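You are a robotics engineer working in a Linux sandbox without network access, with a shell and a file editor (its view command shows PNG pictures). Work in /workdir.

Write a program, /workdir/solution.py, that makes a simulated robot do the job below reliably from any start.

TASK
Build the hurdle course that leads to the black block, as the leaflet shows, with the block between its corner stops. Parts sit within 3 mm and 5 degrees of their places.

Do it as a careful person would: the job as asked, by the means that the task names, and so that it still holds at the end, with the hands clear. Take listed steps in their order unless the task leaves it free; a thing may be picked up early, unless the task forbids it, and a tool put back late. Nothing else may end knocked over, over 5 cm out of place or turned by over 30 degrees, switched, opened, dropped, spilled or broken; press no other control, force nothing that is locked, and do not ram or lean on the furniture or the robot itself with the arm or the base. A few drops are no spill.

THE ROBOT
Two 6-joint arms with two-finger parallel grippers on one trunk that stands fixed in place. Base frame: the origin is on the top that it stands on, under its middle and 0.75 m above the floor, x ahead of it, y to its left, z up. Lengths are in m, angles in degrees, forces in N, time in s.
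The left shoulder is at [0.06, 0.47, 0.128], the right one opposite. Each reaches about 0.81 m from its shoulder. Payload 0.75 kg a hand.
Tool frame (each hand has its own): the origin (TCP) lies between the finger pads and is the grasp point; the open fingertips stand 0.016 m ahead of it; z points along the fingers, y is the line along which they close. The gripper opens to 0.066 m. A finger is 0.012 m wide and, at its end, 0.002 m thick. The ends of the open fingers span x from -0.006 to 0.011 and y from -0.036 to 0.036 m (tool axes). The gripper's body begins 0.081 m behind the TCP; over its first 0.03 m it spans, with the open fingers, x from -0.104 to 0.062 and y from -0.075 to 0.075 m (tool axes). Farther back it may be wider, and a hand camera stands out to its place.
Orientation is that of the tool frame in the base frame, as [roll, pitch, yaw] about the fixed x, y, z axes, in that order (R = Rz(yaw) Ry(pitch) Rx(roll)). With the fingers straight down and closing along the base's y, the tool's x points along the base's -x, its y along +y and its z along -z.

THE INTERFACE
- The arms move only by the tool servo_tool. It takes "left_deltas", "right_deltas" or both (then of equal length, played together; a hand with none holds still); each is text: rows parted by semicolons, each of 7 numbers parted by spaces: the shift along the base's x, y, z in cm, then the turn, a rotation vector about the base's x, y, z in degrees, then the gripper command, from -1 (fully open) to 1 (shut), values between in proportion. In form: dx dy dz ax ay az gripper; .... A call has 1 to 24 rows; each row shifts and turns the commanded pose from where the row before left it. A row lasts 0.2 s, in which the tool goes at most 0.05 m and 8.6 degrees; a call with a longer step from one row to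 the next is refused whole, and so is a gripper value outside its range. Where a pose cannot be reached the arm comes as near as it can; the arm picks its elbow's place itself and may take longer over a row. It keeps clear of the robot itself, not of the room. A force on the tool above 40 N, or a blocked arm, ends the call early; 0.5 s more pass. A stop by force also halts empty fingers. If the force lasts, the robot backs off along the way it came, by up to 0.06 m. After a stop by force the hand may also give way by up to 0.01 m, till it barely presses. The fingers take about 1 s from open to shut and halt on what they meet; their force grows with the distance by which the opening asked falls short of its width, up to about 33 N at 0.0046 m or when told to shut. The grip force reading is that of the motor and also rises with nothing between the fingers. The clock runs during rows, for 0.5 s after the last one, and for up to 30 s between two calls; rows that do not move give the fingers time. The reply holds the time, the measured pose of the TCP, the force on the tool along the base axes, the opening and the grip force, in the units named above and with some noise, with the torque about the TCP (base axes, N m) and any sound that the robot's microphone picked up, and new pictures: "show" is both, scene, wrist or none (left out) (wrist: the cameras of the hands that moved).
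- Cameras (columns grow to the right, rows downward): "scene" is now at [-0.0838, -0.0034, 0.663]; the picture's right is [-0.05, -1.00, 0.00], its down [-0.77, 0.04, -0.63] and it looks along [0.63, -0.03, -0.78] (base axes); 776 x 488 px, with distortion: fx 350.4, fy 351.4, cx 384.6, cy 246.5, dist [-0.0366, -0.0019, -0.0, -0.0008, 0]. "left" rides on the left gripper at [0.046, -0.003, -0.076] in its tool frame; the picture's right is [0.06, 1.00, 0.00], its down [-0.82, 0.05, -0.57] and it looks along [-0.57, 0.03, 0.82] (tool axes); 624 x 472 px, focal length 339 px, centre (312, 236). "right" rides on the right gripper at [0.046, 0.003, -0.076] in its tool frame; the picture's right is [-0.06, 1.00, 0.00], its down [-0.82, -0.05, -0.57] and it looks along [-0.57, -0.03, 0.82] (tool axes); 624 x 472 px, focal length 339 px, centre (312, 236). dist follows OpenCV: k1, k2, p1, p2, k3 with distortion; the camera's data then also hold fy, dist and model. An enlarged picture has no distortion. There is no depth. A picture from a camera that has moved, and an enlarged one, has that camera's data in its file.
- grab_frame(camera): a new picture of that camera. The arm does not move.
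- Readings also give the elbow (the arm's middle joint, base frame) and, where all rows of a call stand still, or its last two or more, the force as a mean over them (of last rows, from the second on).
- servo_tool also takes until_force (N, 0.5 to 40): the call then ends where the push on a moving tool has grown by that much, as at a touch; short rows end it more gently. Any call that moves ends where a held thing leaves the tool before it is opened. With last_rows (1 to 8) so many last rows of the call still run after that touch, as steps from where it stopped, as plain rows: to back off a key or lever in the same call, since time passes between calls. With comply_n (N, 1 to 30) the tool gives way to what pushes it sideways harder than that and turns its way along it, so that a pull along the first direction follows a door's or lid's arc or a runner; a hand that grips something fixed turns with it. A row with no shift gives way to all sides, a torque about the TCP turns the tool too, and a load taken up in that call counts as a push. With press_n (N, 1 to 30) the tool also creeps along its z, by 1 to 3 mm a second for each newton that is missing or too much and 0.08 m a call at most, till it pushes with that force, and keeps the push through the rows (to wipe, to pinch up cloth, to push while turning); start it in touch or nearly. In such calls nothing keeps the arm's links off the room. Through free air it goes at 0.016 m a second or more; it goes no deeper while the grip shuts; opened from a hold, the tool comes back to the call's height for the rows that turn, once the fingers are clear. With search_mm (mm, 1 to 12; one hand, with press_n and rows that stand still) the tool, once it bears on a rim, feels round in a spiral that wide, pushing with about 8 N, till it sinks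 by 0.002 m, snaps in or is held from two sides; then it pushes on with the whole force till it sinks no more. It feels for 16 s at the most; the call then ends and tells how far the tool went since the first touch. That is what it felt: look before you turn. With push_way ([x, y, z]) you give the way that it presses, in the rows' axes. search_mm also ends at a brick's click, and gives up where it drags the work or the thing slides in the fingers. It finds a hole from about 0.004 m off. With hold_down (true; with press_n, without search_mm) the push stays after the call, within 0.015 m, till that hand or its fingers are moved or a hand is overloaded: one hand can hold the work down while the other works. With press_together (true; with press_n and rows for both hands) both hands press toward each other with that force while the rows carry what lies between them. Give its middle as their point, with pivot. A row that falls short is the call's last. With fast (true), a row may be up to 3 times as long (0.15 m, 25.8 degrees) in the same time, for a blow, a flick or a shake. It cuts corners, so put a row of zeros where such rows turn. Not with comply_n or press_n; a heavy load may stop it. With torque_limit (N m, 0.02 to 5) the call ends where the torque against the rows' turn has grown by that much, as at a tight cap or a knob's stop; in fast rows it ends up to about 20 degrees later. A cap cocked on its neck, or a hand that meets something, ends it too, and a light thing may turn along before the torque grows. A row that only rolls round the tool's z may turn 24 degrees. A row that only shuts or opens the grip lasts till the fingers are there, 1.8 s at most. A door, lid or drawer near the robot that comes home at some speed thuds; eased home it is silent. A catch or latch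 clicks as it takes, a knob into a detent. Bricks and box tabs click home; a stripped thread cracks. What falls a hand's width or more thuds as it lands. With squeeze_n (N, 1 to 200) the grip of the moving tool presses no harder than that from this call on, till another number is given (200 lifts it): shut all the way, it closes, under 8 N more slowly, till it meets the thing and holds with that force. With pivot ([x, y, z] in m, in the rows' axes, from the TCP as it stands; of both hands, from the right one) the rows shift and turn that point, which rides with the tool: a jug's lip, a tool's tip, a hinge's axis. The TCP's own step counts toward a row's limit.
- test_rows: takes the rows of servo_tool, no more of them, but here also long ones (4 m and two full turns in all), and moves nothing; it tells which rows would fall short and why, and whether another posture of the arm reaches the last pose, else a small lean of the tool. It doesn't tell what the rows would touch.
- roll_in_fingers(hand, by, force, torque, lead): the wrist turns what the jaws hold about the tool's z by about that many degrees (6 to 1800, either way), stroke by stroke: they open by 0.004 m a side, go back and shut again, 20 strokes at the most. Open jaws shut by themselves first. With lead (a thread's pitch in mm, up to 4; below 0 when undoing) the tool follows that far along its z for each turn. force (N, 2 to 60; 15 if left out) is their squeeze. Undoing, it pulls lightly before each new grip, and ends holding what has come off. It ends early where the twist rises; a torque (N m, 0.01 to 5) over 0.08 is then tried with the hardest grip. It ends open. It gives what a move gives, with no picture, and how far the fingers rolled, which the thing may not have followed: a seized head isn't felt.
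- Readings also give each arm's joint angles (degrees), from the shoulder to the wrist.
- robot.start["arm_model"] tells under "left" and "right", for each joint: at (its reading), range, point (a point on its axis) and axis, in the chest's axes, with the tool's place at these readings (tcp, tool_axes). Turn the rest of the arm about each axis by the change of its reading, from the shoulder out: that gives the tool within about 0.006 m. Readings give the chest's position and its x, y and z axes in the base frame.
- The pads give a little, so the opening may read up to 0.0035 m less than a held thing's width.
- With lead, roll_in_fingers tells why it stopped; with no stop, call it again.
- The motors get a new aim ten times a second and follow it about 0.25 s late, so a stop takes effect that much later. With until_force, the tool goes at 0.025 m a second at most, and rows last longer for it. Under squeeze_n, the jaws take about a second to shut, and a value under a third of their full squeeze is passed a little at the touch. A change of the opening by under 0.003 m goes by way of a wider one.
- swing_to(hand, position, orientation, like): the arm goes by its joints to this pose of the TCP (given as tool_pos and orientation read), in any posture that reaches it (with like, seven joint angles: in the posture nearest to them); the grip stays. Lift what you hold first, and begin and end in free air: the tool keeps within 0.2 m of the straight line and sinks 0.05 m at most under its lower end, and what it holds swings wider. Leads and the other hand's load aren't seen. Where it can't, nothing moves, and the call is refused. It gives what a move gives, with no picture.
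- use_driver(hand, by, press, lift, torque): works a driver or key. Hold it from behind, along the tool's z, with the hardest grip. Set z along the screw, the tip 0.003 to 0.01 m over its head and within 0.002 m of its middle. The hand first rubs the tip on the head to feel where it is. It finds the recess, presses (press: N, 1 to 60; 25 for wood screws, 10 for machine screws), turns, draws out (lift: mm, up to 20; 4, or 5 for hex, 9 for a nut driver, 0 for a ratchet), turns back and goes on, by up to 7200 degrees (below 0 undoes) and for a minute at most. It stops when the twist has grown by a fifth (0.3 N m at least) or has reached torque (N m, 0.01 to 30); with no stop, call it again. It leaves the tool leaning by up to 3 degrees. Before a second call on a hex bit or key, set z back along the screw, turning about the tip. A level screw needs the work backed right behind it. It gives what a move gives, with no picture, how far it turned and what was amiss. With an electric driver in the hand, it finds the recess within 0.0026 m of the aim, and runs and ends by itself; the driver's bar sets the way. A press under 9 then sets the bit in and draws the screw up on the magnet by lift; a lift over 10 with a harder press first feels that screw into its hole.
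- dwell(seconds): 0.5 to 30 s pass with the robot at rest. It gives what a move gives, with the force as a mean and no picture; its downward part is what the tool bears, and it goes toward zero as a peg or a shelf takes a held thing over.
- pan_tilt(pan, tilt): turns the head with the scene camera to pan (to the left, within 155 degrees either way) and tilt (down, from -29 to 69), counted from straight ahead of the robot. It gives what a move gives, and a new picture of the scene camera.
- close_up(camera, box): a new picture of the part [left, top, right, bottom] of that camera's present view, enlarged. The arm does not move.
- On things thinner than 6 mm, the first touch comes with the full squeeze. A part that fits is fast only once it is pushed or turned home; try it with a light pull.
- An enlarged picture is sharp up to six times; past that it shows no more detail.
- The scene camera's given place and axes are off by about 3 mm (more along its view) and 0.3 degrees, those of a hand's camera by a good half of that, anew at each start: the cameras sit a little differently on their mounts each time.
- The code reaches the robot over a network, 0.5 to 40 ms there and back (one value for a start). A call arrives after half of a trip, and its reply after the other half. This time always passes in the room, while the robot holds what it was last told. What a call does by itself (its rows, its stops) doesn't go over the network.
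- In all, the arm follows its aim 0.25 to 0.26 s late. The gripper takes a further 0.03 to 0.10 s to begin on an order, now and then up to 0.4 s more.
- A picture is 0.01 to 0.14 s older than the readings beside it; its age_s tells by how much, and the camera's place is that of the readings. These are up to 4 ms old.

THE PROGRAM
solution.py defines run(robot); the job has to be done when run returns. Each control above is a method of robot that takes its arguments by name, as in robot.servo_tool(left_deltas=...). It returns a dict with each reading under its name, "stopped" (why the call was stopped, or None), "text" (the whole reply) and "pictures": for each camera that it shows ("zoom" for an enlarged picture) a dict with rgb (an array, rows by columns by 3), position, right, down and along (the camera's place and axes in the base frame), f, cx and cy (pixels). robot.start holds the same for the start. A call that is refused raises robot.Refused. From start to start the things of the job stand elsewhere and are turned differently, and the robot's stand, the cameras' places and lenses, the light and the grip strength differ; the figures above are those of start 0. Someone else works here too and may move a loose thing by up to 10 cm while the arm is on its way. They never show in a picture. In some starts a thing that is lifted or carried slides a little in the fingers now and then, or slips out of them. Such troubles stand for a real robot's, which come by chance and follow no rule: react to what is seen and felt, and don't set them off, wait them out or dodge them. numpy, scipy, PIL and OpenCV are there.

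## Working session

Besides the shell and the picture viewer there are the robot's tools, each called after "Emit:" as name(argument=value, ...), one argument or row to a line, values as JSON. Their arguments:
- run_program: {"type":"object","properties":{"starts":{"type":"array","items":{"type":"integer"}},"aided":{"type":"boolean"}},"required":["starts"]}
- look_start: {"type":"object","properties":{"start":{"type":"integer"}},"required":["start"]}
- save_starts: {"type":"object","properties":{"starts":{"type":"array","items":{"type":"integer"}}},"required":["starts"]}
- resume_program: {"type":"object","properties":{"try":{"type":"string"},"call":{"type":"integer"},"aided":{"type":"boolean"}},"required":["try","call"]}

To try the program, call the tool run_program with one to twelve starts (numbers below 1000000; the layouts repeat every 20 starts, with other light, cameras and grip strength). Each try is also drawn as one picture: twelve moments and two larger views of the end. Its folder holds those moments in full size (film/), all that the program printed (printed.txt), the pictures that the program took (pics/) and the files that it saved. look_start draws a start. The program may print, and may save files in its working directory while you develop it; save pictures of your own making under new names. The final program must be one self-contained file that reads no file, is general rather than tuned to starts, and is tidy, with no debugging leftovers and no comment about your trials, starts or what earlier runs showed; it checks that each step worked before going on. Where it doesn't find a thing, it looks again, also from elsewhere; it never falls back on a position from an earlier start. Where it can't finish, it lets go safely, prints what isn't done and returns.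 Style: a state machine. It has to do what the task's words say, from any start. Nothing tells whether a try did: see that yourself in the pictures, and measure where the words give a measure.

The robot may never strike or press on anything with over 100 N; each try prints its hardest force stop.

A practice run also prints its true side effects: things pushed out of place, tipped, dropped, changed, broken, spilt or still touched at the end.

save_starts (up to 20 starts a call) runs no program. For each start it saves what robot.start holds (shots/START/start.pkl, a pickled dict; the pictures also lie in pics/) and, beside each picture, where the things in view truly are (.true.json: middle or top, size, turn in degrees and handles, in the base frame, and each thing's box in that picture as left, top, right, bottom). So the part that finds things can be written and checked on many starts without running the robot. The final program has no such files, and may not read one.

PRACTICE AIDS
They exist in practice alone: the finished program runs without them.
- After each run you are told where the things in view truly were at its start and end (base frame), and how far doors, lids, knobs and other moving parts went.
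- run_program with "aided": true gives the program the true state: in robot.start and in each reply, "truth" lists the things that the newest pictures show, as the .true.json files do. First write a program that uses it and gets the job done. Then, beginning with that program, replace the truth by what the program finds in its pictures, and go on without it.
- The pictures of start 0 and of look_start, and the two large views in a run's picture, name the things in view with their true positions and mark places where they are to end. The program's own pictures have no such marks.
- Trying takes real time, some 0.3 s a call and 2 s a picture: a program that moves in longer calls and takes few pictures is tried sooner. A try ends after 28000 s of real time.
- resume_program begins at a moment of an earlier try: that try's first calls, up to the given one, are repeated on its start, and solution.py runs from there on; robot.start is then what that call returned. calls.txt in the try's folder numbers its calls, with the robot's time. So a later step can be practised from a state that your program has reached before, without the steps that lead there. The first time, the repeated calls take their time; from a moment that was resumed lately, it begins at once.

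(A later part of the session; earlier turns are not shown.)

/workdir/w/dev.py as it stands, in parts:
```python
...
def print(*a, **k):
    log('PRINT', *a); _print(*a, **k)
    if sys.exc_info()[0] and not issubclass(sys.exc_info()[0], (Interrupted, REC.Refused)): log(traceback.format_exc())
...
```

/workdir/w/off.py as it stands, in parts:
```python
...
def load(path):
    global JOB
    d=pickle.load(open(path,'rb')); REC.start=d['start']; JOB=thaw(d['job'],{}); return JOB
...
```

```bash
cd /workdir && cat src/f_plan.py && cat w/dev.py
```

```text
# ---------------------------------------------------------------- planning

LIFT = 28 * MM
FINGER_GAPS = ((8 * MM, 0.0), (3.5 * MM, 0.8))
ROOM_COSTS = np.array([np.inf, 2.5, 1.0, 0.1, 0.0])
REGRASP_COST = 4.0
JOINT_SPARE = np.array([5, 5, 12, 8, 8, 12]) * DEG


def backed(tools, distances):
    """Tool poses drawn back along their fingers."""
    result = np.array(tools)
    result[..., :3, 3] -= result[..., :3, 2] * np.asarray(distances)[..., None]
    return result


def rate(arm, grasps, frames, relief, wanted=None):
    """What each grasp costs on a part at each pose (inf where the arm can't do it), and how wide to open."""
    tools = (frames[None] @ grasps.frames[:, None]).reshape(-1, 4, 4)
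    grasp = np.repeat(np.arange(len(grasps.frames)), len(frames))
    costs, openings = np.full(len(tools), np.inf), np.zeros(len(tools))
    left = np.flatnonzero((tools[:, 2, 2] < -np.cos(70 * DEG)) & (abs(tools[:, 2, 1]) < np.sin(42 * DEG))
                          & (True if wanted is None else wanted[grasp]))
    stations = np.stack([backed(tools[left], grasps.backs[grasp[left]] * share) for share in (0, 0.3, 0.65, 1)]
                        + [shifted(tools[left], LIFT * UP)])
    joints = arm.solve(stations)
    able = within_limits(joints).all(0) & (abs(joints - joints[0]) < 50 * DEG).all((0, 2))
    spare = np.minimum(joints - JOINT_LOW, JOINT_HIGH - joints).min(0)
    costs_near_limits = np.zeros(len(tools))
    costs_near_limits[left] = 3 * np.maximum(0, 1 - spare / JOINT_SPARE).sum(1)
    left, stations, joints = left[able], stations[:4, able], joints[0, able]
    room = np.minimum(relief.room(stations[0], BODY_CLOUD), relief.room_of(arm.forearm_points(joints)))
    left, stations, joints, room = left[room > 0], stations[:, room > 0], joints[room > 0], room[room > 0]
    room = np.minimum(room, relief.room(stations[3], BODY_CLOUD))
    posture = (0.6 * (np.arccos(-tools[left, 2, 2].clip(-1)) / (30 * DEG)) ** 2 + 0.6 * (tools[left, 2, 1] / 0.35) ** 2
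               + np.maximum(0, 35 * DEG - joints[:, 4]) / (20 * DEG) + 0.2 * (joints[:, 5] / np.pi) ** 2
               + costs_near_limits[left])
    for width in np.unique(grasps.widths[grasp[left]]):
        mine = grasps.widths[grasp[left]] == width
        least = np.minimum(room[mine], relief.room(stations[0, mine], finger_cloud(width)))
        for gap, gap_cost in FINGER_GAPS:
            opening = min(width + 2 * gap, OPEN)
            rooms = [least] + [relief.room(station[mine], finger_cloud(opening)) for station in stations]
            cost = posture[mine] + gap_cost + ROOM_COSTS[np.searchsorted(Relief.MARGINS, np.min(rooms, 0))]
            better = left[mine][cost < costs[left[mine]]]
            openings[better], costs[left[mine]] = opening, np.minimum(cost, costs[left[mine]])
    return costs.reshape(-1, len(frames)), openings.reshape(-1, len(frames))


@dataclass(eq=False)
class Place:
    """Where a part may be let go, with the cost of doing so and of all that has to follow."""
    frame: np.ndarray
    cost: float
    goal: Goal = None
    settled: np.ndarray = None


@dataclass(eq=False)
class Move:
    """A part, the arm and the grasp to take it with, and the places to which it may go."""
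    cost: float
    part: Part
    arm: Arm
    tool: np.ndarray
    grasp: int
    opening: float
    places: list


def free_spots(world, relief, part):
    """Flat, empty spots of the table, some between the arms and some near the part."""
    step = 5
    heights = cv2.dilate(relief.heights, np.ones((step, step), np.uint8))[::step, ::step].astype(np.float32) * Relief.LEVEL
    points = np.dstack([(np.indices(heights.shape).transpose(1, 2, 0) * step * MM + Relief.CORNER), heights])

    def disc(radius):
        return cv2.getStructuringElement(cv2.MORPH_ELLIPSE, (2 * int(radius / MM / step) + 1,) * 2)

    footprint = disc(part.kind.shape.size + 10 * MM)
    flat = (cv2.dilate(heights, footprint) - cv2.erode(heights, footprint) < MM) & (heights < PLATE_TOP + MM)
    points, crowding = points[flat], (cv2.dilate(heights, disc(0.1)) - heights)[flat]
    table = np.vstack([apply(frame, solid.points) for solid, frame in world.floors] + list(SHOULDERS.values()))
    sides = ConvexHull(table[:, :2]).equations
    holes = apply(world.plate, np.array([(*hole, 0) for hole in HOLES]) * MM)[:, :2]
    usable = (points[:, :2] @ sides[:, :2].T + sides[:, 2]).max(1) < -0.03
    usable &= np.linalg.norm(points[:, None, :2] - holes, axis=2).min(1) > part.kind.shape.size + 8 * MM
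    points, crowding = points[usable], crowding[usable]
    reaches = np.linalg.norm(points[:, None, :2] - np.array(list(SHOULDERS.values()))[:, :2], axis=2)
    spots = []
    for count, remoteness in ((6, reaches.max(1)), (4, abs(reaches.min(1) - 0.38) + 0.3 * np.linalg.norm(points - part.centre, axis=1))):
        for _ in range(count):
            badness = remoteness + crowding.clip(0.02, 0.15)
            for spot in spots:
                badness[np.linalg.norm(points - spot, axis=1) < 0.06] = np.inf
            if len(badness) and np.isfinite(badness.min()):
                spots.append(points[badness.argmin()])
    return spots


def waystations(world, relief, part, arms):
    """Spots and poses in which a part can be put down on its way, priced by the cheapest way on from there."""
    kind, places = part.kind, []
    ends = [Place(goal.frame, 0.0, goal) for goal in world.goals if goal.kind is kind and not world.part_in(goal)]
    ends = [end for end in ends if end.goal.step == ends[0].goal.step]
    symmetries = np.array(kind.symmetries)
    for spot, yaw, (released, settled, cost) in itertools.product(
            free_spots(world, relief, part), np.arange(0, 360, 30 if kind in (STOP, BAR) else 45) * DEG, kind.set_downs):
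        frames = [turn(2, yaw) @ upright_turn(up) for up in (released, settled)]
        frames = [shifted(frame, spot - (*apply(frame, kind.shape.centre)[:2], kind.shape.lowest(frame))) for frame in frames]
        if not any(abs(place.frame @ symmetries - frames[0]).max((1, 2)).min() < 1e-6 for place in places[-40:]):
            places.append(Place(frames[0], cost + REGRASP_COST, None, frames[1]))
    put, take = {}, {}
    for arm in arms:
        for table, frames in ((put, [place.frame for place in places]), (take, [place.settled for place in places])):
            for frame in frames:
                key = (arm.side, frame.tobytes())
                table[key] = put[key] if key in put else rate(arm, kind.grasps, frame @ symmetries, relief)[0].min(1)
    direct = {arm: place_costs(arm, kind, kind.grasps, ends, relief).min(0, initial=np.inf) for arm in arms}
    onward = np.full(len(places), np.inf)
    for _ in range(3):
        after = {arm: np.min([direct[arm]] + [put[arm.side, place.frame.tobytes()] + place.cost + later
                                              for place, later in zip(places, onward)], 0) for arm in arms}
        onward = np.array([min((take[arm.side, place.settled.tobytes()] + after[arm]).min() for arm in arms)
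                           for place in places])
    return [Place(place.frame, place.cost + later, None, place.settled)
            for place, later in zip(places, onward) if np.isfinite(later)]


def place_costs(arm, kind, grasps, places, relief, wanted=None):
    """The cost of going on by each place (rows) with each grasp (columns)."""
    rows = [rate(arm, grasps, place.frame @ np.array(kind.symmetries), relief, wanted)[0].min(1) + place.cost
            + grasps.costs * (1.0 if place.goal else 0.3) for place in places]
    return np.array(rows).reshape(len(places), len(grasps.costs))


def cheapest_move(part, arms, places, relief, aversion):
    """The best way to take a part so that it can go to one of the places, or None."""
    kind, moves = part.kind, []
    frames = part.frame @ np.array(kind.symmetries)
    for arm in arms:
        costs, openings = rate(arm, kind.grasps, frames, relief)
        costs += aversion(arm, frames[None] @ kind.grasps.frames[:, None])
        wanted = np.isfinite(costs).any(1)
        if wanted.any():
            onward = place_costs(arm, kind, kind.grasps, places, relief, wanted)
            costs += onward.min(0)[:, None]
            grasp, twin = np.unravel_index(costs.argmin(), costs.shape)
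            best = [places[k] for k in np.argsort(onward.min(1))[:40] if not places[k].goal]
            moves.append(Move(costs[grasp, twin], part, arm, frames[twin] @ kind.grasps.frames[grasp], grasp,
                              openings[grasp, twin], [place for place in places if place.goal] + best))
    return min((move for move in moves if np.isfinite(move.cost)), key=lambda move: move.cost, default=None)


def plan(world, arms, parts, goals, aversion):
    """The cheapest move of one of the parts toward a free goal, by way of a regrasp where that is better."""
    blockers = {goal: [part for part in world.loose_parts() if gap_between(part, Part(goal.kind, goal.frame)) < 3 * MM]
                for goal in goals}
    ends = {part: [Place(goal.frame, 0.0, goal) for goal in goals if set(blockers[goal]) <= {part}] for part in parts}
    reliefs = {part: world.relief(without=part) for part in parts if ends[part]}
    moves = [cheapest_move(part, arms, ends[part], relief, aversion) for part, relief in reliefs.items()]
    if not any(move and move.cost < 7 for move in moves):
        moves += [cheapest_move(part, arms, ends[part] + waystations(world, relief, part, arms), relief, aversion)
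                  for part, relief in reliefs.items()]
    return min(filter(None, moves), key=lambda move: move.cost, default=None)


def plan_clearing(world, arms, goals, aversion):
    """A move that takes away a loose part which keeps the hands from the goals or their parts, or None."""
    parts = world.loose_parts([goals[0].kind])
    wanted = parts + [Part(goal.kind, goal.frame) for goal in goals]
    gaps = {part: min(gap_between(part, other) for other in wanted) for part in world.loose_parts() if part not in parts}
    cleared = copy.copy(world)
    for part in sorted((part for part in gaps if gaps[part] < 0.1), key=gaps.get):
        cleared.parts = [other for other in cleared.parts if other is not part]
        if plan(cleared, arms, parts, goals, aversion):
            relief = world.relief(without=part)
            places = [place for place in waystations(world, relief, part, arms)
                      if all(gap_between(Part(part.kind, place.settled), other) > 0.06 for other in wanted)]
            return cheapest_move(part, arms, places, relief, aversion) if places else None
    return None


def rising(arm, joints, height):
    """Joint angles that raise the tool straight to a height, drawing in where the arm is too short."""
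    tool = tool_of(joints)
    rises = np.linspace(0, max(height - arm.tools_at(joints)[2, 3], 1e-4), 12)
    tools = np.repeat(tool[None], len(rises), 0)
    wrists = tool[:3, 3] - HAND * tool[:3, 2] + rises[:, None] * UP
    reach = max(REACH, np.linalg.norm(wrists[0]))
    wrists[:, :2] *= np.minimum(1, np.sqrt((reach ** 2 - wrists[:, 2] ** 2).clip(1e-4)) / np.hypot(*wrists[:, :2].T))[:, None]
    tools[:, :3, 3] = wrists + HAND * tool[:3, 2]
    path = np.unwrap(np.vstack([joints, joints_of(tools)]), axis=0)[1:]
    return np.clip(path, np.minimum(JOINT_LOW, joints), np.maximum(JOINT_HIGH, joints))


def find_path(arm, end, cloud, relief):
    """Legs of joint angles up, across and down to end, as low as keeps the cloud well clear; or None."""
    def rooms(joints):
        return np.minimum(relief.room(arm.tools_at(joints), cloud), relief.room_of(arm.forearm_points(joints)))

    start = arm.joints
    heights = arm.tools_at(np.array([start, end]))[:, 2, 3]
    for height in np.arange(heights.min(), 0.46, 0.015):
        up, down = rising(arm, start, height), rising(arm, end, height)
        across_rooms = rooms(np.vstack([up[-1], subdivided([up[-1], down[-1]], 12 * MM, 3 * DEG)]))
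        if across_rooms.min() == Relief.MARGINS[-1]:
            if all(room.min() >= min(room[0], 6 * MM) for room in (rooms(up), rooms(down))):
                return [leg for leg, needed in ((up, height > heights[0] + MM), (down[-1], True),
                                                (down[::-1], height > heights[1] + MM)) if needed]
    return None
# ======== development harness (not part of the final program)
import pickle, time, os, sys, traceback, json
np.set_printoptions(precision=2, suppress=True, linewidth=200)
CFG = json.load(open('/workdir/w/cfg.json'))
LOGF = None
def log(*w):
    LOGF.write('[%4d %4.0f] ' % (REC.n, time.time() - T0) + ' '.join('%.2f' % x if isinstance(x, (float, np.floating)) else str(x) for x in w) + '\n'); LOGF.flush()
def fmt(d): return 'rot%s mm%s' % (np.round(d[:3] / DEG, 1), np.round(d[3:] / MM, 1))
class Rec:
    def __init__(s, robot):
        s.robot, s.Refused, s.start, s.n, s.truth, s.calls = robot, robot.Refused, robot.start, 0, [], []
    def __getattr__(s, name):
        f = getattr(s.robot, name)
        def call(**k):
            r = f(**k); s.n += 1
            if r.get('truth'): s.truth = r['truth']
            s.calls.append((s.n, name, k, {a: b for a, b in r.items() if a != 'pictures'}))
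            if r.get('stopped'): log('STOPPED', r['stopped'])
            if 'sound' in r.get('text', '').lower(): log('SOUND', [l for l in r['text'].split('\n') if 'sound' in l.lower()])
            return r
        return call
SHARED = {'racks': RACKS, 'body': HAND_BODY, 'peg': [PEG]}
CLASSES = (Job, World, Arm, Part, Move, Place, Goal, View, Solid, Grasps, Fit)
def freeze(o, memo):
    if o is REC: return ('@robot',)
    if isinstance(o, Kind): return ('@kind', o.name)
    if isinstance(o, State): return ('@state', o.name)
    if isinstance(o, Solid):
        for n, L in SHARED.items():
            for i, x in enumerate(L):
                if x is o: return ('@solid', n, i)
    if isinstance(o, CLASSES):
        if id(o) not in memo:
            memo[id(o)] = d = {'@cls': type(o).__name__}
            for k, v in o.__dict__.items():
                if isinstance(o, View) and k in ('maps', 'grey'): v = {}
                if isinstance(o, View) and k == 'grey': continue
                if isinstance(o, View) and k == 'rgb': v = cv2.imencode('.jpg', (v * 128).clip(0, 255).astype('u1'), [cv2.IMWRITE_JPEG_QUALITY, 97, cv2.IMWRITE_JPEG_SAMPLING_FACTOR, cv2.IMWRITE_JPEG_SAMPLING_FACTOR_444])[1]
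                d[k] = freeze(v, memo)
        return memo[id(o)]
    if isinstance(o, Counter): return o
    if isinstance(o, (list, tuple, set)): return type(o)(freeze(x, memo) for x in o)
    if isinstance(o, dict): return {k: freeze(v, memo) for k, v in o.items()}
    return o
def thaw(o, memo):
    if isinstance(o, tuple) and o and isinstance(o[0], str) and o[0].startswith('@'):
        return REC if o[0] == '@robot' else next(k for k in KINDS if k.name == o[1]) if o[0] == '@kind' else State[o[1]] if o[0] == '@state' else SHARED[o[1]][o[2]]
    if isinstance(o, dict) and '@cls' in o:
        if id(o) not in memo:
            memo[id(o)] = x = object.__new__(globals()[o['@cls']])
            for k, v in o.items():
                if k != '@cls': x.__dict__[k] = thaw(v, memo)
            if o['@cls'] == 'View': x.rgb = (x.rgb if x.rgb.ndim == 3 else cv2.imdecode(x.rgb, 1)).astype('f4') / 128
        return memo[id(o)]
    if isinstance(o, Counter): return o
    if isinstance(o, (list, tuple, set)): return type(o)(thaw(x, memo) for x in o)
    if isinstance(o, dict): return {k: thaw(v, memo) for k, v in o.items()}
    return o
def draw_fit(name, shape, frame, views):
    ims = []
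    for v in views:
        im = (np.sqrt(v.rgb[:, :, ::-1].clip(0)) * 220).clip(0, 255).astype('u1').copy()
        pts, _ = shape.outline(apply(inverse(frame), v.eye), max(1.0 * MM, shape.size / 40)); P = apply(frame, pts); ok = v.shows(P)
        for u, k in zip(v.project(P).clip(-9e3, 9e3), ok): cv2.circle(im, (int(u[0] * 16), int(u[1] * 16)), 18, (0, 255, 0) if k else (255, 0, 255), -1, cv2.LINE_AA, 4)
        ims.append(cv2.resize(im, None, fx=400 / im.shape[0], fy=400 / im.shape[0], interpolation=cv2.INTER_AREA)[:400])
    cv2.imwrite('dbg/%04d_%s.jpg' % (REC.n, name), np.hstack(ims))
def truth_gap(kind, frame, job):
    T = [t for t in REC.truth if 'centre' in t and t['name'].split()[-1] == kind.name.split()[-1]]
    if not T: return ''
    off = np.r_[job.world.plate[:2, 3] - (np.round((job.world.plate[:2, 3] - [.03, 0]) / .05) * .05 + [.03, 0]), 0]
    c = apply(frame, kind.shape.centre) - off; t = min(T, key=lambda t: np.linalg.norm(c - t['centre']))
    return 'truth e=%s tilt %.0f/%s yaw %.1f/%s' % (np.round((c - t['centre']) / MM, 1), angle_between(frame[:3, 2], UP) / DEG, t['tilt'], np.arctan2(frame[1, 0], frame[0, 0]) / DEG, t['yaw'])
_fit_part = fit_part
LASTFIT = {}
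def fit_part(shape, guess, views, *a, **k):
    f = _fit_part(shape, guess, views, *a, **k); LASTFIT['views'] = views; LASTFIT['fit'] = f
    return f
def wrap(cls, name):
    def deco(g):
        old = getattr(cls, name)
        setattr(cls, name, lambda self, *a, **k: g(self, old, *a, **k))
    return deco
@wrap(Job, 'push_home')
def _(s, old, target):
    k = len(MOVES); n = REC.n; ok = old(s, target); foot = apply(s.held, (0, 0, -PEG_LENGTH if PEG in s.kind.shape.solids else 0))
    log('  push', ok, ' '.join(('' if m[5] else '*') + str((difference(target, m[8], foot)[3:] / MM).round(1)).replace('  ', ' ') for m in MOVES[k:])); return ok
@wrap(Job, 'check')
def _(s, old, arm, part, goal):
    before = part.frame; old(s, arm, part, goal); f = LASTFIT['seated']
    log('  check', goal.name, f.match, f.hits, fmt(difference(before, f.frame, part.kind.shape.centre)))
    draw_fit('chk', part.kind.shape, f.frame, LASTFIT['views'])
@wrap(Arm, 'learn')
def _(s, old, sighting):
    d = difference(s.tool @ s.mount, sighting.frame); old(s, sighting)
    log('  learn', s.side, sighting.count, sighting.match, 'before', fmt(d), 'after', fmt(difference(s.tool @ s.mount, sighting.frame)))
@wrap(Arm, 'follow')
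def _(s, old, legs, stride, free=True):
    try: old(s, legs, stride, free)
    finally:
        r = REC.calls[-1][3]; end = np.atleast_2d(legs[-1])[-1]
        MOVES.append((REC.n, s.side, s.reading.copy(), s.way.copy(), None if s.command is None else joints_of(inverse(s.shoulder) @ s.command), free, stride, end - s.joints, s.tool))
        if CFG.get('moves'): log('    move', s.side[0], 'str%.0f' % (stride / MM), 'miss', fmt(difference(s.tools_at(end), s.tool)), 'F', np.array(r.get(s.side + '_wrist_force')), 'w', s.opening / MM)
MOVES = []
@wrap(World, 'remeasure')
def _(s, old, part, view):
    before = part.frame; LASTFIT['again'] = A = []; ok = old(s, part, view); f = next((x[1] for x in A if x[1].frame is part.frame), A[0][1])
    log('  remeasure', part.kind.name, ok, f.matches, f.hits, 'merits', np.sort([x[0] for x in A])[::-1][:3], fmt(difference(before, part.frame, part.kind.shape.centre)), truth_gap(part.kind, part.frame, JOB))
    draw_fit('pre', part.kind.shape, part.frame, [view] + ([part.view] if part.view else [])); return ok
@wrap(Job, 'measure_held')
def _(s, old, *a):
    before = s.held; old(s, *a); f = LASTFIT['held']
    log('  held', f.matches, f.hits, fmt(difference(before, s.held, s.kind.shape.centre)), 'w', s.arm.opening / MM, truth_gap(s.kind, s.arm.tool @ s.held, s))
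    draw_fit('held', s.kind.shape, s.held, LASTFIT['views'])
_fit_again, _fit_alike = fit_again, fit_alike
def fit_again(*a):
    r = _fit_again(*a); LASTFIT.setdefault('again', []).append(r); return r
def fit_alike(*a):
    f = LASTFIT['alike'] = _fit_alike(*a)
    return f
@wrap(World, 'fit_seated')
def _(s, old, part, view, sigma):
    f = LASTFIT['seated'] = old(s, part, view, sigma)
    if JOB.state is not State.RELEASE: log('  verify', part.kind.shape.colour, f.match, f.counts, fmt(difference(part.frame, f.frame, part.kind.shape.centre)))
    return f
_fit_held = fit_held
def fit_held(*a):
    LASTFIT['held'] = _fit_held(*a); return LASTFIT['held']
_sight_plate = sight_plate
def sight_plate(views, plate, *a, **k):
    g = _sight_plate(views, plate, *a, **k)
    if JOB.state is not State.CALIBRATE or g.match < 0.7: log('  sight', g.count, g.match, fmt(difference(views[0].frame, g.frame)))
    return g
_print = print
def print(*a, **k):
    log('PRINT', *a); _print(*a, **k)
    if sys.exc_info()[0] and not issubclass(sys.exc_info()[0], (Interrupted, REC.Refused)): log(traceback.format_exc())
def run(robot):
    global REC, LOGF, T0, JOB
    os.makedirs('dbg', exist_ok=True); os.makedirs('st', exist_ok=True); LOGF = open('log.txt', 'w'); T0 = time.time(); REC = Rec(robot)
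    if CFG.get('resume'):
        d = pickle.load(open(CFG['resume'], 'rb')); REC.start = d['start']; REC.n = d['n']; JOB = thaw(d['job'], {})
    else: JOB = Job(REC)
    steps = 0
    try:
        while JOB.state is not State.DONE:
            st = JOB.state
            if st in (State.CHOOSE, State.CARRY, State.SEAT) and CFG.get('save', 1):
                pickle.dump(dict(job=freeze(JOB, {}), start=REC.start, n=REC.n), open('st/%04d_%s.pkl' % (REC.n, st.name), 'wb'))
            if st is State.CHOOSE:
                done = sum(bool(JOB.world.part_in(g)) for g in JOB.world.goals); log('== done', done, 'known', len(JOB.world.parts))
                if done >= CFG.get('until', 99): break
            if 'hook' in globals() and hook(JOB): break
            JOB.state = JOB.step()
            m = JOB.move; note = ''
            if st in (State.CHOOSE, State.INSPECT) and m: note = '%s %s cost %.1f w%.0f open %.0f lean %.0f at %s' % (m.part.kind.name, m.arm.side, m.cost, m.part.kind.grasps.widths[m.grasp] / MM, m.opening / MM, angle_between(m.tool[:3, 2], -UP) / DEG, np.round(m.tool[:3, 3] / MM))
            if st is State.CARRY and JOB.place: note = '%s lean %.0f' % (JOB.place.goal.name if JOB.place.goal else 'spot %s' % np.round(JOB.place.frame[:3, 3] / MM), angle_between(JOB.arm.tool[:3, 2], -UP) / DEG)
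            log(st.name, '->', JOB.state.name, note)
            if st is State.SET_UP:
                pickle.dump(dict(job=freeze(JOB, {}), start=REC.start, n=REC.n), open('st/%04d_%s.pkl' % (REC.n, JOB.state.name), 'wb'))
                if CFG.get('setup_only'): break
            if time.time() - T0 > CFG.get('seconds', 3000): break
        for g in JOB.world.goals:
            if not JOB.world.part_in(g) and JOB.state is State.DONE: print('Not done:', g.name)
    except Exception:
        log(traceback.format_exc()); raise
    finally:
        pickle.dump(dict(moves=MOVES, calls=REC.calls), open('calls.pkl', 'wb'))
```

```bash
cd /workdir && awk -v a=495 -v b=540 '{n=substr($0,2,4)+0} n>=a && n<=b' runs/016_start68/log.txt | cut -c1-230; echo ......; awk -v a=645 -v b=700 '{n=substr($0,2,4)+0} n>=a && n<=b' runs/016_start68/log.txt | cut -c1-230
```

```text
[ 496  966]   sight 94 0.85 rot[ 0.1 -0.3 -0.1] mm[-0.6  0.2 -0.3]
[ 496  966]   learn left 94 0.85 before rot[ 0.1 -0.3 -0.1] mm[-0.6  0.2 -0.3] after rot[ 0.1 -0.3 -0.1] mm[-0.6  0.1 -0.3]
[ 497  967]   check near green post 1.00 [102] rot[-0.6 -0.3 -0.1] mm[ 0.3 -0.2 -0.8]
[ 497  967] RELEASE -> SURVEY 
[ 503  979] SURVEY -> EXAMINE 
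[ 503  979] EXAMINE -> CHOOSE 
[ 503  979] == done 10 known 15
[ 503  979] CHOOSE -> INSPECT green post left cost 0.3 w18 open 34 lean 10 at [197. 428.  48.]
[ 506  986]   remeasure green post True [1. 1.] [105 106] merits [2.91 2.69] rot[ 0.   0.1 -0. ] mm[ 1.4  0.7 -0.1] truth e=[-1.   1.1 -2.2] tilt 0/0 yaw -149.4/121.0
[ 506  986] INSPECT -> GRASP green post left cost 0.3 w18 open 34 lean 10 at [199. 428.  48.]
[ 509  990] PRINT The fingers did not get hold of the green post.
[ 513 1000] GRASP -> SURVEY 
[ 518 1007] SURVEY -> EXAMINE 
[ 523 1020]   remeasure green post True [0.96 1.  ] [103  97] merits [2.85 2.85 2.84] rot[-0.1  0.1  0.2] mm[-0.8 -0.6 -2.8] truth e=[-1.7 -0.3 -3. ] tilt 0/0 yaw 30.6/121.0
[ 523 1020] EXAMINE -> EXAMINE 
[ 523 1020] EXAMINE -> CHOOSE 
[ 523 1020] == done 10 known 15
[ 523 1020] CHOOSE -> INSPECT green post left cost 0.3 w18 open 34 lean 0 at [201. 423.  47.]
[ 525 1027]   remeasure green post True [0.78 1.  ] [ 75 113] merits [2.48 2.48 2.48] rot[ 0.3 -0.2  0.1] mm[0.3 1.5 1.5] truth e=[-1.4  1.3 -1.6] tilt 0/0 yaw 30.7/121.0
[ 525 1027] INSPECT -> GRASP green post left cost 0.3 w18 open 34 lean 0 at [201. 424.  48.]
[ 529 1032] PRINT The fingers did not get hold of the green post.
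[ 532 1039] PRINT Grasp was interrupted: the arm did not get there
[ 532 1039] GRASP -> RECOVER 
[ 532 1039] RECOVER -> SURVEY 
[ 537 1044] SURVEY -> EXAMINE 
[ 537 1044] EXAMINE -> CHOOSE 
[ 537 1044] == done 10 known 15
[ 537 1044] CHOOSE -> INSPECT green post left cost 0.7 w18 open 34 lean 0 at [202. 428.  54.]
[ 540 1049]   remeasure green post True [1. 1.] [ 92 112] merits [2.92 2.66] rot[ 0.1 -0.1 -0.1] mm[ 0.4 -0.4  0.1] truth e=[-1.   0.8 -1.5] tilt 0/0 yaw 30.5/121.0
[ 540 1049] INSPECT -> GRASP green post left cost 0.7 w18 open 34 lean 0 at [202. 428.  55.]
......
[ 647 1232]   sight 60 0.87 rot[0. 0. 0.] mm[-0.1 -0.  -0.1]
[ 647 1232]   learn right 60 0.87 before rot[0. 0. 0.] mm[-0.1 -0.  -0.1] after rot[0. 0. 0.] mm[-0.1 -0.  -0.1]
[ 648 1233]   check bar on the green posts 0.97 [62] rot[ 0.  -0.5  0.1] mm[ 0.5  0.2 -0.8]
[ 648 1233] RELEASE -> SURVEY 
[ 654 1245] SURVEY -> EXAMINE 
[ 654 1245] EXAMINE -> CHOOSE 
[ 654 1245] == done 13 known 15
[ 654 1247] CHOOSE -> INSPECT bar right cost 0.2 w12 open 28 lean 5 at [ 202. -540.   25.]
[ 656 1251]   remeasure bar True [0.95 0.91] [63 80] merits [2.14] rot[-0.1 -0.  -0.1] mm[ 0.2 -1.3 -0.6] truth e=[ 0.6 -0.1  0.7] tilt 4/11 yaw 106.4/16.0
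[ 656 1252] INSPECT -> GRASP bar right cost 0.2 w12 open 28 lean 4 at [ 203. -541.   24.]
[ 662 1258] PRINT The fingers did not get hold of the bar.
[ 665 1262] PRINT Grasp was interrupted: the arm did not get there
[ 665 1262] GRASP -> RECOVER 
[ 665 1262] RECOVER -> SURVEY 
[ 670 1268] SURVEY -> EXAMINE 
[ 670 1268] EXAMINE -> CHOOSE 
[ 670 1268] == done 13 known 15
[ 670 1270] CHOOSE -> INSPECT bar right cost 0.2 w12 open 28 lean 0 at [ 442. -405.   20.]
[ 673 1279] PRINT Inspect was interrupted: the arm did not get there
[ 673 1279] INSPECT -> RECOVER bar right cost 0.2 w12 open 28 lean 0 at [ 442. -405.   20.]
[ 674 1280] RECOVER -> SURVEY 
[ 682 1295] SURVEY -> EXAMINE 
[ 686 1304]   remeasure bar True [0.99 1.  ] [107 103] merits [2.68 2.68 2.68] rot[ 0.6 -0.3  0.7] mm[-0.3  0.2  0.8] truth e=[0.8 0.5 1.7] tilt 0/52 yaw 60.1/150.0
[ 686 1304] EXAMINE -> EXAMINE 
[ 686 1304] EXAMINE -> CHOOSE 
[ 686 1304] == done 13 known 15
[ 686 1305] CHOOSE -> INSPECT bar right cost 0.3 w12 open 28 lean 4 at [ 201. -536.   25.]
[ 687 1310] PRINT Inspect was interrupted: the arm did not get there
[ 687 1310] INSPECT -> RECOVER bar right cost 0.3 w12 open 28 lean 4 at [ 201. -536.   25.]
[ 688 1312] RECOVER -> SURVEY 
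[ 695 1324] SURVEY -> EXAMINE 
[ 695 1324] EXAMINE -> CHOOSE 
[ 695 1324] == done 13 known 15
[ 695 1326] CHOOSE -> INSPECT bar right cost 0.3 w12 open 28 lean 4 at [ 201. -536.   25.]
[ 697 1333] PRINT Inspect was interrupted: the arm did not get there
[ 697 1333] INSPECT -> RECOVER bar right cost 0.3 w12 open 28 lean 4 at [ 201. -536.   25.]
[ 698 1334] RECOVER -> SURVEY 
```

```bash
cd /workdir && cat > w/t20.py <<'EOF'
import pickle, sys, numpy as np
sys.path.insert(0,'w')
np.set_printoptions(precision=1, suppress=True, linewidth=220)
d = pickle.load(open(sys.argv[1]+'/calls.pkl','rb'))
a,b = int(sys.argv[2]), int(sys.argv[3])
side = sys.argv[4]
for n,name,args,r in d['calls']:
    if a<=n<=b and name in ('servo_tool','swing_to'):
        k = side+'_deltas'
        if name=='servo_tool' and k not in args: continue
        if name=='swing_to' and args['hand']!=side: continue
        rows = np.array([[float(x) for x in row.split()] for row in args[k].split(';')]) if name=='servo_tool' else np.zeros((1,7))
        print(n,name,len(rows),'sum',rows[:,:3].sum(0)*10,'pos',np.array(r[side+'_tool_pos'])*1000,'J',np.array(r[side+'_joint angles']),'F',np.array(r[side+'_wrist_force']),'w',r[side+'_gripper_width'], r['stopped'])
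        t = r['text']
        extra=[l for l in t.split('\n') if not any(l.startswith(p) for p in ('t:','left_','right_','chest','head'))]
        if extra: print('     ', ' | '.join(extra)[:400])
for m in d['moves']:
    if a<=m[0]<=b and m[1]==side:
        print('move',m[0],'free',m[5],'short',m[7]*180/np.pi, 'cmd-reading', None if m[4] is None else (m[4]-m[2])*180/np.pi)
EOF
python w/t20.py runs/016_start68 503 545 left
```

```text
504 servo_tool 24 sum [ 136.6 -257.9 -154.1] pos [231.9 460.  133.3] J [ 11.2 -28.3   0.  135.8  -6.9  80.  125.8] F [ 8.6 -1.4  2.1] w 0.066 None
      left joints allow a turn about the tool's z of: [300.0, -40.0]
505 servo_tool 5 sum [-26.9 -35.6 -25.8] pos [204.3 423.5 107.5] J [ 27.7 -29.9   0.  142.3  -7.6  76.4 151.5] F [ 8.4 -2.7  1.3] w 0.066 None
      left joints allow a turn about the tool's z of: [320.0, -20.0]
507 servo_tool 3 sum [  1.6   1.8 -13.2] pos [204.9 424.3  97.5] J [ 27.4 -28.4   0.  143.6  -7.8  74.2 151.6] F [-0.5 -1.1  5. ] w 0.0339 None
      left joints allow a turn about the tool's z of: [320.0, -20.0]
508 servo_tool 2 sum [ 0.4  1.  -9.4] pos [205.6 424.4  88.5] J [ 27.3 -27.3   0.  144.7  -8.   71.9 151.6] F [-0.9 -0.6  4.7] w 0.0339 None
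      left joints allow a turn about the tool's z of: [320.0, -20.0]
509 servo_tool 5 sum [ -3.7   6.2 -38.6] pos [204.  428.7  58.2] J [ 26.2 -24.    0.  149.1  -8.5  64.  151.7] F [-1.2 -1.4  6.5] w 0.0339 None
      left hand out of reach, approached as far as the arm can: row 4 (row 4: the arm would meet the robot's body; short by 0.009 m and 0.0 degrees) | left joints allow a turn about the tool's z of: [0.0, -20.0]
510 servo_tool 2 sum [0. 0. 0.] pos [203.6 428.9  57.8] J [ 26.2 -24.    0.  149.2  -8.5  64.  151.7] F [-1.3 -1.   5.4] w 0.0339 None
      left joints allow a turn about the tool's z of: [0.0, -20.0]
511 servo_tool 8 sum [  6.3 -12.9  70.5] pos [207.7 419.4 120.9] J [ 28.4 -29.3   0.  139.3  -7.5  79.7 151.6] F [ 3.1  1.1 -6.2] w 0.0339 None
      left joints allow a turn about the tool's z of: [320.0, -20.0]
512 servo_tool 24 sum [-52.  274.8 141.7] pos [157.4 690.  265.2] J [-63.8 -21.    0.  104.3  -2.7  98.3   7.2] F [-2.7 -6.8 -6.4] w 0.0339 None
      left joints allow a turn about the tool's z of: [180.0, -160.0]
513 servo_tool 5 sum [-60.6  27.3  24.2] pos [ 98.1 718.3 290.7] J [-79.6 -19.2   0.   97.9  -2.2 101.5 -18. ] F [-0.1 -6.9 -7.7] w 0.0339 None
      left joints allow a turn about the tool's z of: [150.0, -190.0]
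519 servo_tool 24 sum [ 154.5 -163.2 -104.5] pos [253.  557.5 183.3] J [ -29.9  -21.2    0.   120.7    5.8   89.8 -117.1] F [8.  5.7 3.7] w 0.0339 None
      left joints allow a turn about the tool's z of: [50.0, -290.0]
520 servo_tool 6 sum [  0.9 -49.1 -24.2] pos [252.4 508.6 160.5] J [ -18.9  -22.     0.   126.2    7.4   87.1 -138.9] F [7.3 3.5 2.6] w 0.0339 None
      left joints allow a turn about the tool's z of: [30.0, -310.0]
521 servo_tool 2 sum [0. 0. 0.] pos [252.3 508.6 160.4] J [ -18.9  -22.     0.   126.3    7.4   87.1 -139. ] F [-0.9 -0.6 -2.1] w 0.066 None
      left joints allow a turn about the tool's z of: [30.0, -310.0]
524 servo_tool 17 sum [-47.1 -84.  -51.5] pos [205.8 424.1 110.5] J [ 19.7 -37.    0.  145.1  -1.9  71.7 -38.3] F [ 7.8 -0.8  2.3] w 0.066 None
      left joints allow a turn about the tool's z of: [130.0, -210.0]
526 servo_tool 4 sum [ -0.6   2.7 -10.7] pos [205.1 425.6 103.4] J [ 20.2 -37.    0.  146.6  -2.6  69.9 -37. ] F [-1.5  1.9  4.8] w 0.0339 None
      left joints allow a turn about the tool's z of: [130.0, -210.0]
527 servo_tool 3 sum [ -1.3   0.4 -12.7] pos [204.7 426.6  89.8] J [ 19.8 -35.7   0.  148.6  -2.6  66.8 -37.4] F [-1.8 -0.8  5.7] w 0.0339 None
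      left joints allow a turn about the tool's z of: [130.0, -210.0]
528 servo_tool 2 sum [-0.5  0.1 -1.4] pos [204.5 426.4  88.9] J [ 19.7 -35.4   0.  148.7  -2.5  66.7 -38. ] F [-2.4 -0.8  5.4] w 0.0339 None
      left joints allow a turn about the tool's z of: [130.0, -210.0]
529 servo_tool 5 sum [ -2.1   0.5 -38.2] pos [202.4 427.2  67.6] J [ 19.7 -33.3   0.  152.   -2.5  61.2 -37.9] F [-1.8  1.1  4.9] w 0.0339 None
      left hand out of reach, approached as far as the arm can: row 3 (row 3: the arm would meet the robot's body; short by 0.007 m and 0.0 degrees) | left joints allow a turn about the tool's z of: [0.0, -100.0]
530 servo_tool 2 sum [0. 0. 0.] pos [202.2 427.2  67.3] J [ 19.7 -33.2   0.  152.   -2.5  61.2 -37.9] F [-2.2  1.7  5.4] w 0.0339 None
      left joints allow a turn about the tool's z of: [0.0, -100.0]
531 servo_tool 8 sum [ 1.8 -2.3 84. ] pos [202.3 426.7 144.4] J [ 19.8 -39.5   0.  139.7  -2.1  80.3 -38.9] F [ 2.4 -0.8 -6.5] w 0.0339 None
      left joints allow a turn about the tool's z of: [130.0, -210.0]
532 servo_tool 21 sum [-106.3  296.2  155.9] pos [ 98.9 719.3 303.3] J [-79.5 -18.4   0.   94.6  -2.2 104.1 -18.1] F [-0.5 -6.7 -6.3] w 0.0339 None
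      left joints allow a turn about the tool's z of: [150.0, -190.0]
533 swing_to 1 sum [0. 0. 0.] pos [100.2 721.9 276.9] J [-80.8 -18.4   0.   99.7  -0.2  99.7 -20.9] F [1.2 6.  4.5] w 0.0339 None
538 servo_tool 2 sum [0. 0. 0.] pos [100.6 721.7 276. ] J [-80.8 -18.4   0.   99.9   0.   99.5 -20.9] F [1.6 5.5 4.4] w 0.066 None
      left joints allow a turn about the tool's z of: [150.0, -190.0]
539 servo_tool 18 sum [ 106.5 -289.5 -179.5] pos [204.  431.2  98.7] J [ 18.4 -36.8   0.  147.4  -2.6  69.4  50.4] F [ 8.6 -1.   2. ] w 0.066 None
      left joints allow a turn about the tool's z of: [220.0, -120.0]
541 servo_tool 3 sum [ 5.8 -2.7 -4.5] pos [209.7 429.1  96.1] J [ 18.3 -35.9   0.  147.5  -2.5  67.5  50.4] F [-3.5  2.6  2.5] w 0.0339 None
      left joints allow a turn about the tool's z of: [220.0, -120.0]
542 servo_tool 3 sum [ -7.3   2.2 -14.8] pos [204.8 429.9  83.2] J [ 18.2 -34.9   0.  149.6  -2.3  65.2  50.3] F [-1.4  0.1  6. ] w 0.0339 None
      left joints allow a turn about the tool's z of: [220.0, -120.0]
543 servo_tool 3 sum [ 3.5 -0.8  9.2] pos [205.3 429.9  85.4] J [ 18.4 -34.9   0.  149.1  -2.5  65.9  50.6] F [ 0.6 -0.2 -6.4] w 0.0339 None
      left joints allow a turn about the tool's z of: [220.0, -120.0]
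544 servo_tool 3 sum [0.4 1.6 1.3] pos [205.5 432.5  86.1] J [ 17.4 -34.9   0.  149.   -2.4  66.3  50. ] F [ 1.4 -1.6 -6.8] w 0.0339 None
      left joints allow a turn about the tool's z of: [220.0, -120.0]
545 servo_tool 3 sum [-0.1 -1.4  0.9] pos [205.7 431.1  86.7] J [ 17.8 -34.9   0.  148.9  -2.4  66.3  50.5] F [ 2.9  0.9 -6.6] w 0.0339 None
      left joints allow a turn about the tool's z of: [220.0, -120.0]
move 505 free True short [-0.3  0.6 -0.2  0.1 -0.6 -0.4] cmd-reading [-0.2 -0.4 -0.3  0.2 -0.3 -0.1]
move 507 free True short [ 0.1 -0.  -0.2  0.  -0.4  0.1] cmd-reading [ 0.4  1.  -0.4  0.2 -0.4  0.1]
move 508 free True short [ 0.3 -0.3  0.2  0.  -0.4  0.1] cmd-reading [ 0.6  0.7 -0.1  0.2 -0.7  0.2]
move 509 free False short [ 0.5  0.6  1.5  0.1 -2.5  0.2] cmd-reading [ 1.   1.4  1.3  0.3 -3.   0.3]
move 511 free False short [ 0.4  0.4  1.1  0.2 -2.  -0.2] cmd-reading [ 0.3 -0.2  0.4  0.  -1.7 -0.1]
move 513 free True short [-0.4 -0.6  1.9  0.  -1.6 -0.2] cmd-reading [ 0.1 -0.   1.2 -0.2 -1.5  0.1]
move 520 free True short [-0.1  0.4  1.3  0.2 -1.5  0.5] cmd-reading [-0.2 -0.4  1.1 -0.1 -2.   0.7]
move 524 free True short [ 0.1  0.3  1.2  0.1 -1.1 -0.1] cmd-reading [ 0.  -0.1  1.3  0.2 -2.2  0. ]
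move 526 free True short [ 0.5  0.8  0.8 -0.2 -0.9  1. ] cmd-reading [ 0.8  1.4  1.2 -0.1 -2.3  1.1]
move 527 free True short [ 0.1  0.4  0.3 -0.1 -0.3  0.5] cmd-reading [ 0.7  1.3  1.1 -0.2 -2.1  1. ]
move 528 free True short [ 0.1  0.1  0.2 -0.1 -0.3  0.1] cmd-reading [ 0.8  1.3  1.2 -0.3 -2.2  0.9]
move 529 free False short [ 0.   3.4  2.   0.  -5.3 -0. ] cmd-reading [ 0.8  4.6  3.2 -0.2 -7.5  0.8]
move 531 free False short [-0.1  0.5  3.9  0.3 -5.  -1.1] cmd-reading [-0.1  0.4  3.5  0.  -5.3 -0.2]
move 532 free True short [-0.3 -1.4  5.1  0.  -4.2 -0.3] cmd-reading None
move 539 free True short [ 0.3 -0.3 -1.2 -0.3  1.6  0.1] cmd-reading [ 0.3 -0.5 -0.1 -0.2 -0.5  0.5]
move 541 free True short [-0.1 -0.4 -0.1 -0.   1.5 -0.2] cmd-reading [ 0.1  0.8 -0.4 -0.2 -0.3  0.3]
move 542 free True short [-0.  -0.3 -0.8  0.1  1.2 -0.2] cmd-reading [ 0.1  0.7  0.  -0.  -0.2  0.1]
move 543 free True short [ 0.2 -0.3 -0.3 -0.1  0.5  0.1] cmd-reading [ 0.2 -0.7 -0.6 -0.1  0.2  0.3]
move 544 free True short [-0.9 -0.3 -0.1  0.   0.2 -0.5] cmd-reading [-0.2 -0.9 -0.7 -0.   0.2 -0.2]
move 545 free True short [-0.5 -0.3  0.   0.1  0.1 -0.1] cmd-reading [-0.3 -1.1 -0.6  0.1  0.2 -0.2]
```

```bash
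cd /workdir && python w/t20.py runs/016_start68 654 700 right
```

```text
655 servo_tool 13 sum [  99.1  176.2 -227.8] pos [ 209.2 -541.4   57.5] J [-32.1 -23.8   0.  148.5   6.2  60.   39.7] F [ 7.1 -6.  -0.6] w 0.0657 None
      right joints allow a turn about the tool's z of: [0.0, -100.0]
657 servo_tool 3 sum [ -4.3   3.5 -16.9] pos [ 209.5 -540.2   56.7] J [-32.  -23.6   0.  148.6   6.6  59.8  39.6] F [-1.4  2.5  4.1] w 0.0279 None
      right hand out of reach, approached as far as the arm can: row 1 (row 1: the arm would meet the robot's body; short by 0.004 m and 2.0 degrees) | right joints allow a turn about the tool's z of: [130.0, -210.0]
658 servo_tool 3 sum [ -1.8   2.  -12. ] pos [ 207.3 -538.    46.2] J [-31.4 -22.3   0.  150.1   6.5  57.3  40. ] F [-0.5  0.2  5.4] w 0.0279 None
      right joints allow a turn about the tool's z of: [130.0, -210.0]
659 servo_tool 2 sum [-1.4  1.3 -2.3] pos [ 205.9 -536.4   43. ] J [-31.2 -22.1   0.  150.8   6.5  56.5  40.4] F [-0.1 -1.5  5.6] w 0.0279 None
      right joints allow a turn about the tool's z of: [130.0, -210.0]
660 servo_tool 3 sum [-2.7 -2.  -2.1] pos [ 202.9 -537.5   42.5] J [-32.2 -21.9   0.  150.8   6.5  57.1  39.5] F [-0.6  1.5  5.2] w 0.0279 None
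      right joints allow a turn about the tool's z of: [0.0, -100.0]
661 servo_tool 3 sum [-0.   3.7 -1.7] pos [ 202.8 -537.5   42.4] J [-32.2 -21.9   0.  150.8   6.5  57.1  39.5] F [-0.6  1.1  5.7] w 0.0279 None
      right hand out of reach, approached as far as the arm can: row 1 (row 1: the arm would meet the robot's body; short by 0.005 m and 2.0 degrees) | right joints allow a turn about the tool's z of: [0.0, -100.0]
662 servo_tool 3 sum [ -2.4   2.9 -15.2] pos [ 202.8 -537.4   42.3] J [-32.3 -21.9   0.  150.8   6.5  57.   39.5] F [-2.   0.7  5. ] w 0.0279 None
      right hand out of reach, approached as far as the arm can: row 1 (row 1: the arm would meet the robot's body; short by 0.008 m and 1.0 degrees) | right joints allow a turn about the tool's z of: [0.0, -100.0]
663 servo_tool 2 sum [0. 0. 0.] pos [ 202.6 -537.4   42.2] J [-32.3 -21.9   0.  150.9   6.5  57.   39.5] F [0.  1.1 5.1] w 0.0279 None
      right joints allow a turn about the tool's z of: [0.0, -100.0]
664 servo_tool 6 sum [ 13.4 -16.7  71.5] pos [ 214.7 -552.2  106.3] J [-34.7 -28.3   0.  141.    6.2  71.1  38.8] F [ 2.4 -0.8 -6.4] w 0.0279 None
      right joints allow a turn about the tool's z of: [130.0, -210.0]
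665 servo_tool 11 sum [ -97.4 -180.8  193.4] pos [ 120.3 -733.8  304.7] J [-79.8 -13.9   0.   90.3   3.8 105.6 -19.8] F [-0.2  7.9 -7.6] w 0.0279 None
      right joints allow a turn about the tool's z of: [190.0, -150.0]
666 swing_to 1 sum [0. 0. 0.] pos [ 101.1 -723.2  274.3] J [-80.8 -17.7   0.   99.7   0.1  99.8 -20.8] F [ 1.9 -8.3  6.2] w 0.0279 None
671 servo_tool 2 sum [0. 0. 0.] pos [ 100.9 -722.5  273.5] J [-80.8 -17.8   0.   99.9   0.   99.7 -20.9] F [-0.5  0.1 -2. ] w 0.0657 None
      right joints allow a turn about the tool's z of: [190.0, -150.0]
672 servo_tool 24 sum [ 351.5  328.9 -128. ] pos [ 448.7 -392.2  147.8] J [  9.5   9.3   0.   93.7   3.8  78.  -69.8] F [-10.1  -2.8  -2.9] w 0.0657 None
      right joints allow a turn about the tool's z of: [240.0, -100.0]
673 servo_tool 5 sum [ -18.6   -4.5 -118.4] pos [ 434.1 -394.8   34.6] J [  9.5  16.6   0.  106.8   4.   60.2 -70.4] F [0.5 0.8 5.3] w 0.0657 None
      right joints allow a turn about the tool's z of: [240.0, -100.0]
674 servo_tool 5 sum [ 1.  -0.1 25. ] pos [ 428.2 -395.8   41. ] J [  9.5  16.2   0.  106.    3.9  63.4 -70.4] F [-0.3  0.2 -6.8] w 0.0657 None
      right joints allow a turn about the tool's z of: [240.0, -100.0]
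675 servo_tool 24 sum [-268.2 -323.   204.3] pos [ 168.7 -722.2  255.2] J [-68.6 -13.2   0.   99.3   2.6  98.  -25.4] F [ 3.2 -8.6  3.8] w 0.0657 None
      right joints allow a turn about the tool's z of: [200.0, -150.0]
676 servo_tool 4 sum [-56.8   1.7  13.3] pos [ 109.8 -721.5  268.8] J [-80.5 -17.    0.  100.2   2.3 100.  -17.9] F [ 2.2 -9.8  2.9] w 0.0657 None
      right joints allow a turn about the tool's z of: [190.0, -150.0]
677 swing_to 1 sum [0. 0. 0.] pos [ 101.1 -722.5  271.4] J [-80.9 -17.7   0.  100.2   0.2  99.6 -20.3] F [ 0.  -5.9  1. ] w 0.0657 None
683 servo_tool 24 sum [392.8 297.3 -13.2] pos [ 498.9 -421.5  246.7] J [ 13.5  28.9   0.   47.6 -18.3 117.6 -61.7] F [19.3  3.4  7.3] w 0.0657 None
      right joints allow a turn about the tool's z of: [230.0, -110.0]
684 servo_tool 3 sum [  0.3   0.7 -32.6] pos [ 497.4 -421.4  214.6] J [ 13.6  27.2   0.   56.7 -17.2 110.9 -58.8] F [19.   4.2  5. ] w 0.0657 None
      right joints allow a turn about the tool's z of: [230.0, -110.0]
687 servo_tool 20 sum [-291.6 -105.2 -187.5] pos [ 202.4 -526.6   87.2] J [ -29.6  -29.5    0.   146.     6.5   69.6 -137.4] F [-1.4  1.9  6.2] w 0.0657 None
      right hand out of reach, approached as far as the arm can: row 18 (row 18: the arm would meet the robot's body; short by 0.018 m and 0.0 degrees) | right joints allow a turn about the tool's z of: [0.0, -30.0]
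688 servo_tool 5 sum [ 1.1 -2.3 24.9] pos [ 201.4 -527.5  104.5] J [ -30.3  -30.1    0.   142.9    6.4   75.  -137.5] F [ 3.7  0.  -7.5] w 0.0657 None
      right joints allow a turn about the tool's z of: [310.0, -30.0]
689 servo_tool 24 sum [ -67.7 -181.5  142.1] pos [ 137.6 -710.4  248.6] J [-74.9 -17.3   0.  104.4   3.6  97.2 -33.5] F [-1.9  7.3 -5.2] w 0.0657 None
      right joints allow a turn about the tool's z of: [200.0, -140.0]
690 servo_tool 4 sum [-24.4 -14.1  19.6] pos [ 113.6 -724.4  268.3] J [-80.7 -16.2   0.   99.6   3.4 100.  -20.1] F [-0.7  7.4 -5.1] w 0.0657 None
      right joints allow a turn about the tool's z of: [190.0, -150.0]
691 swing_to 1 sum [0. 0. 0.] pos [ 101.5 -723.3  273.1] J [-81.  -17.7   0.   99.9   0.4  99.6 -21. ] F [ 1.8 -8.7  4.6] w 0.0657 None
696 servo_tool 24 sum [ 114.7  163.9 -198.1] pos [ 213.1 -555.4   79.6] J [ -35.4  -25.6    0.   144.8    6.1   64.3 -123.7] F [ 6.2 -4.8  0.1] w 0.0657 None
      right joints allow a turn about the tool's z of: [300.0, -50.0]
697 servo_tool 4 sum [ -8.   27.1 -23.7] pos [ 209.  -539.3   65.8] J [ -31.9  -26.3    0.   148.3    6.5   61.5 -132.5] F [ 7.2 -4.9 -0.6] w 0.0657 None
      right hand out of reach, approached as far as the arm can: row 3 (row 3: the arm would meet the robot's body; short by 0.012 m and 6.0 degrees) | right joints allow a turn about the tool's z of: [0.0, -40.0]
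698 servo_tool 5 sum [ 0.1 -1.8 24.9] pos [ 208.4 -538.8   86.4] J [ -32.1  -28.9    0.   145.6    6.4   67.1 -132.5] F [ 2.8 -1.5 -8.1] w 0.0657 None
      right joints allow a turn about the tool's z of: [300.0, -40.0]
699 servo_tool 24 sum [ -83.  -175.8  165.9] pos [ 128.2 -715.1  253.9] J [-76.6 -17.4   0.  103.4   2.8  97.6 -28.8] F [-2.2  6.7 -6.2] w 0.0657 None
      right joints allow a turn about the tool's z of: [200.0, -140.0]
700 servo_tool 3 sum [-16.8  -7.4  15.2] pos [ 110.1 -722.7  269.9] J [-80.8 -16.6   0.   99.6   2.5 100.4 -19.7] F [ 0.   8.2 -5.6] w 0.0657 None
      right joints allow a turn about the tool's z of: [190.0, -150.0]
move 655 free True short [ 0.6 -0.9  0.7  0.3  0.1  0.6] cmd-reading [ 0.9 -2.   0.2  0.4  0.5  0.7]
move 657 free True short [ 0.5  0.4  1.6 -0.1 -2.3  0.6] cmd-reading [ 1.1  1.6  1.5  0.2 -1.8  1. ]
move 658 free True short [ 0.2  0.5  1.4  0.1 -2.7  0.3] cmd-reading [ 1.1  2.   1.6  0.4 -2.6  1.1]
move 659 free True short [-0.2  0.5  0.7  0.2 -1.8 -0.3] cmd-reading [ 0.8  2.2  1.2  0.5 -2.1  0.7]
move 660 free True short [ 0.8  0.2  0.7  0.1 -2.4  0.6] cmd-reading [ 0.6  2.3  1.6  0.6 -3.   0.2]
move 661 free True short [ 0.8  0.2  0.6  0.1 -2.4  0.6] cmd-reading [ 1.7  2.4  1.9  0.7 -3.3  1.4]
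move 662 free False short [ 1.1  2.8  2.2  0.4 -6.4  0.4] cmd-reading [ 2.3  5.1  3.8  1.  -7.8  1.6]
move 664 free False short [ 1.9  2.   5.6 -0.1 -5.5  0.9] cmd-reading [ 2.   0.5  4.3  0.1 -5.1  2.1]
move 665 free True short [ 0.  -4.9  9.2 -1.8 -5.1  0.3] cmd-reading None
move 673 free True short [-1.3 -1.9 -0.9 -0.9  0.6  0.2] cmd-reading None
move 676 free True short [ 0.7 -1.9 -0.6 -0.2  0.4 -1.5] cmd-reading [ 0.8 -3.6  1.   0.   0.8 -0.4]
move 684 free True short [-1.3  0.  -0.9 -0.4  0.8 -0.6] cmd-reading [-0.  -2.9  0.4  0.2 -0.4  0.2]
move 687 free True short [-0.8  3.9  3.9  0.  -9.6 -1. ] cmd-reading None
move 690 free True short [ 0.9 -2.7 -0.  -1.4  0.4  0.6] cmd-reading [ 1.4 -0.5 -1.4 -1.3  1.1  1. ]
move 697 free True short [ 1.5  0.6  1.6 -0.  -1.5 -5.9] cmd-reading None
move 700 free True short [ 0.9 -2.2 -0.  -0.5  0.1  0.1] cmd-reading [ 1.7 -0.5 -1.5 -0.7  1.   0.9]
```

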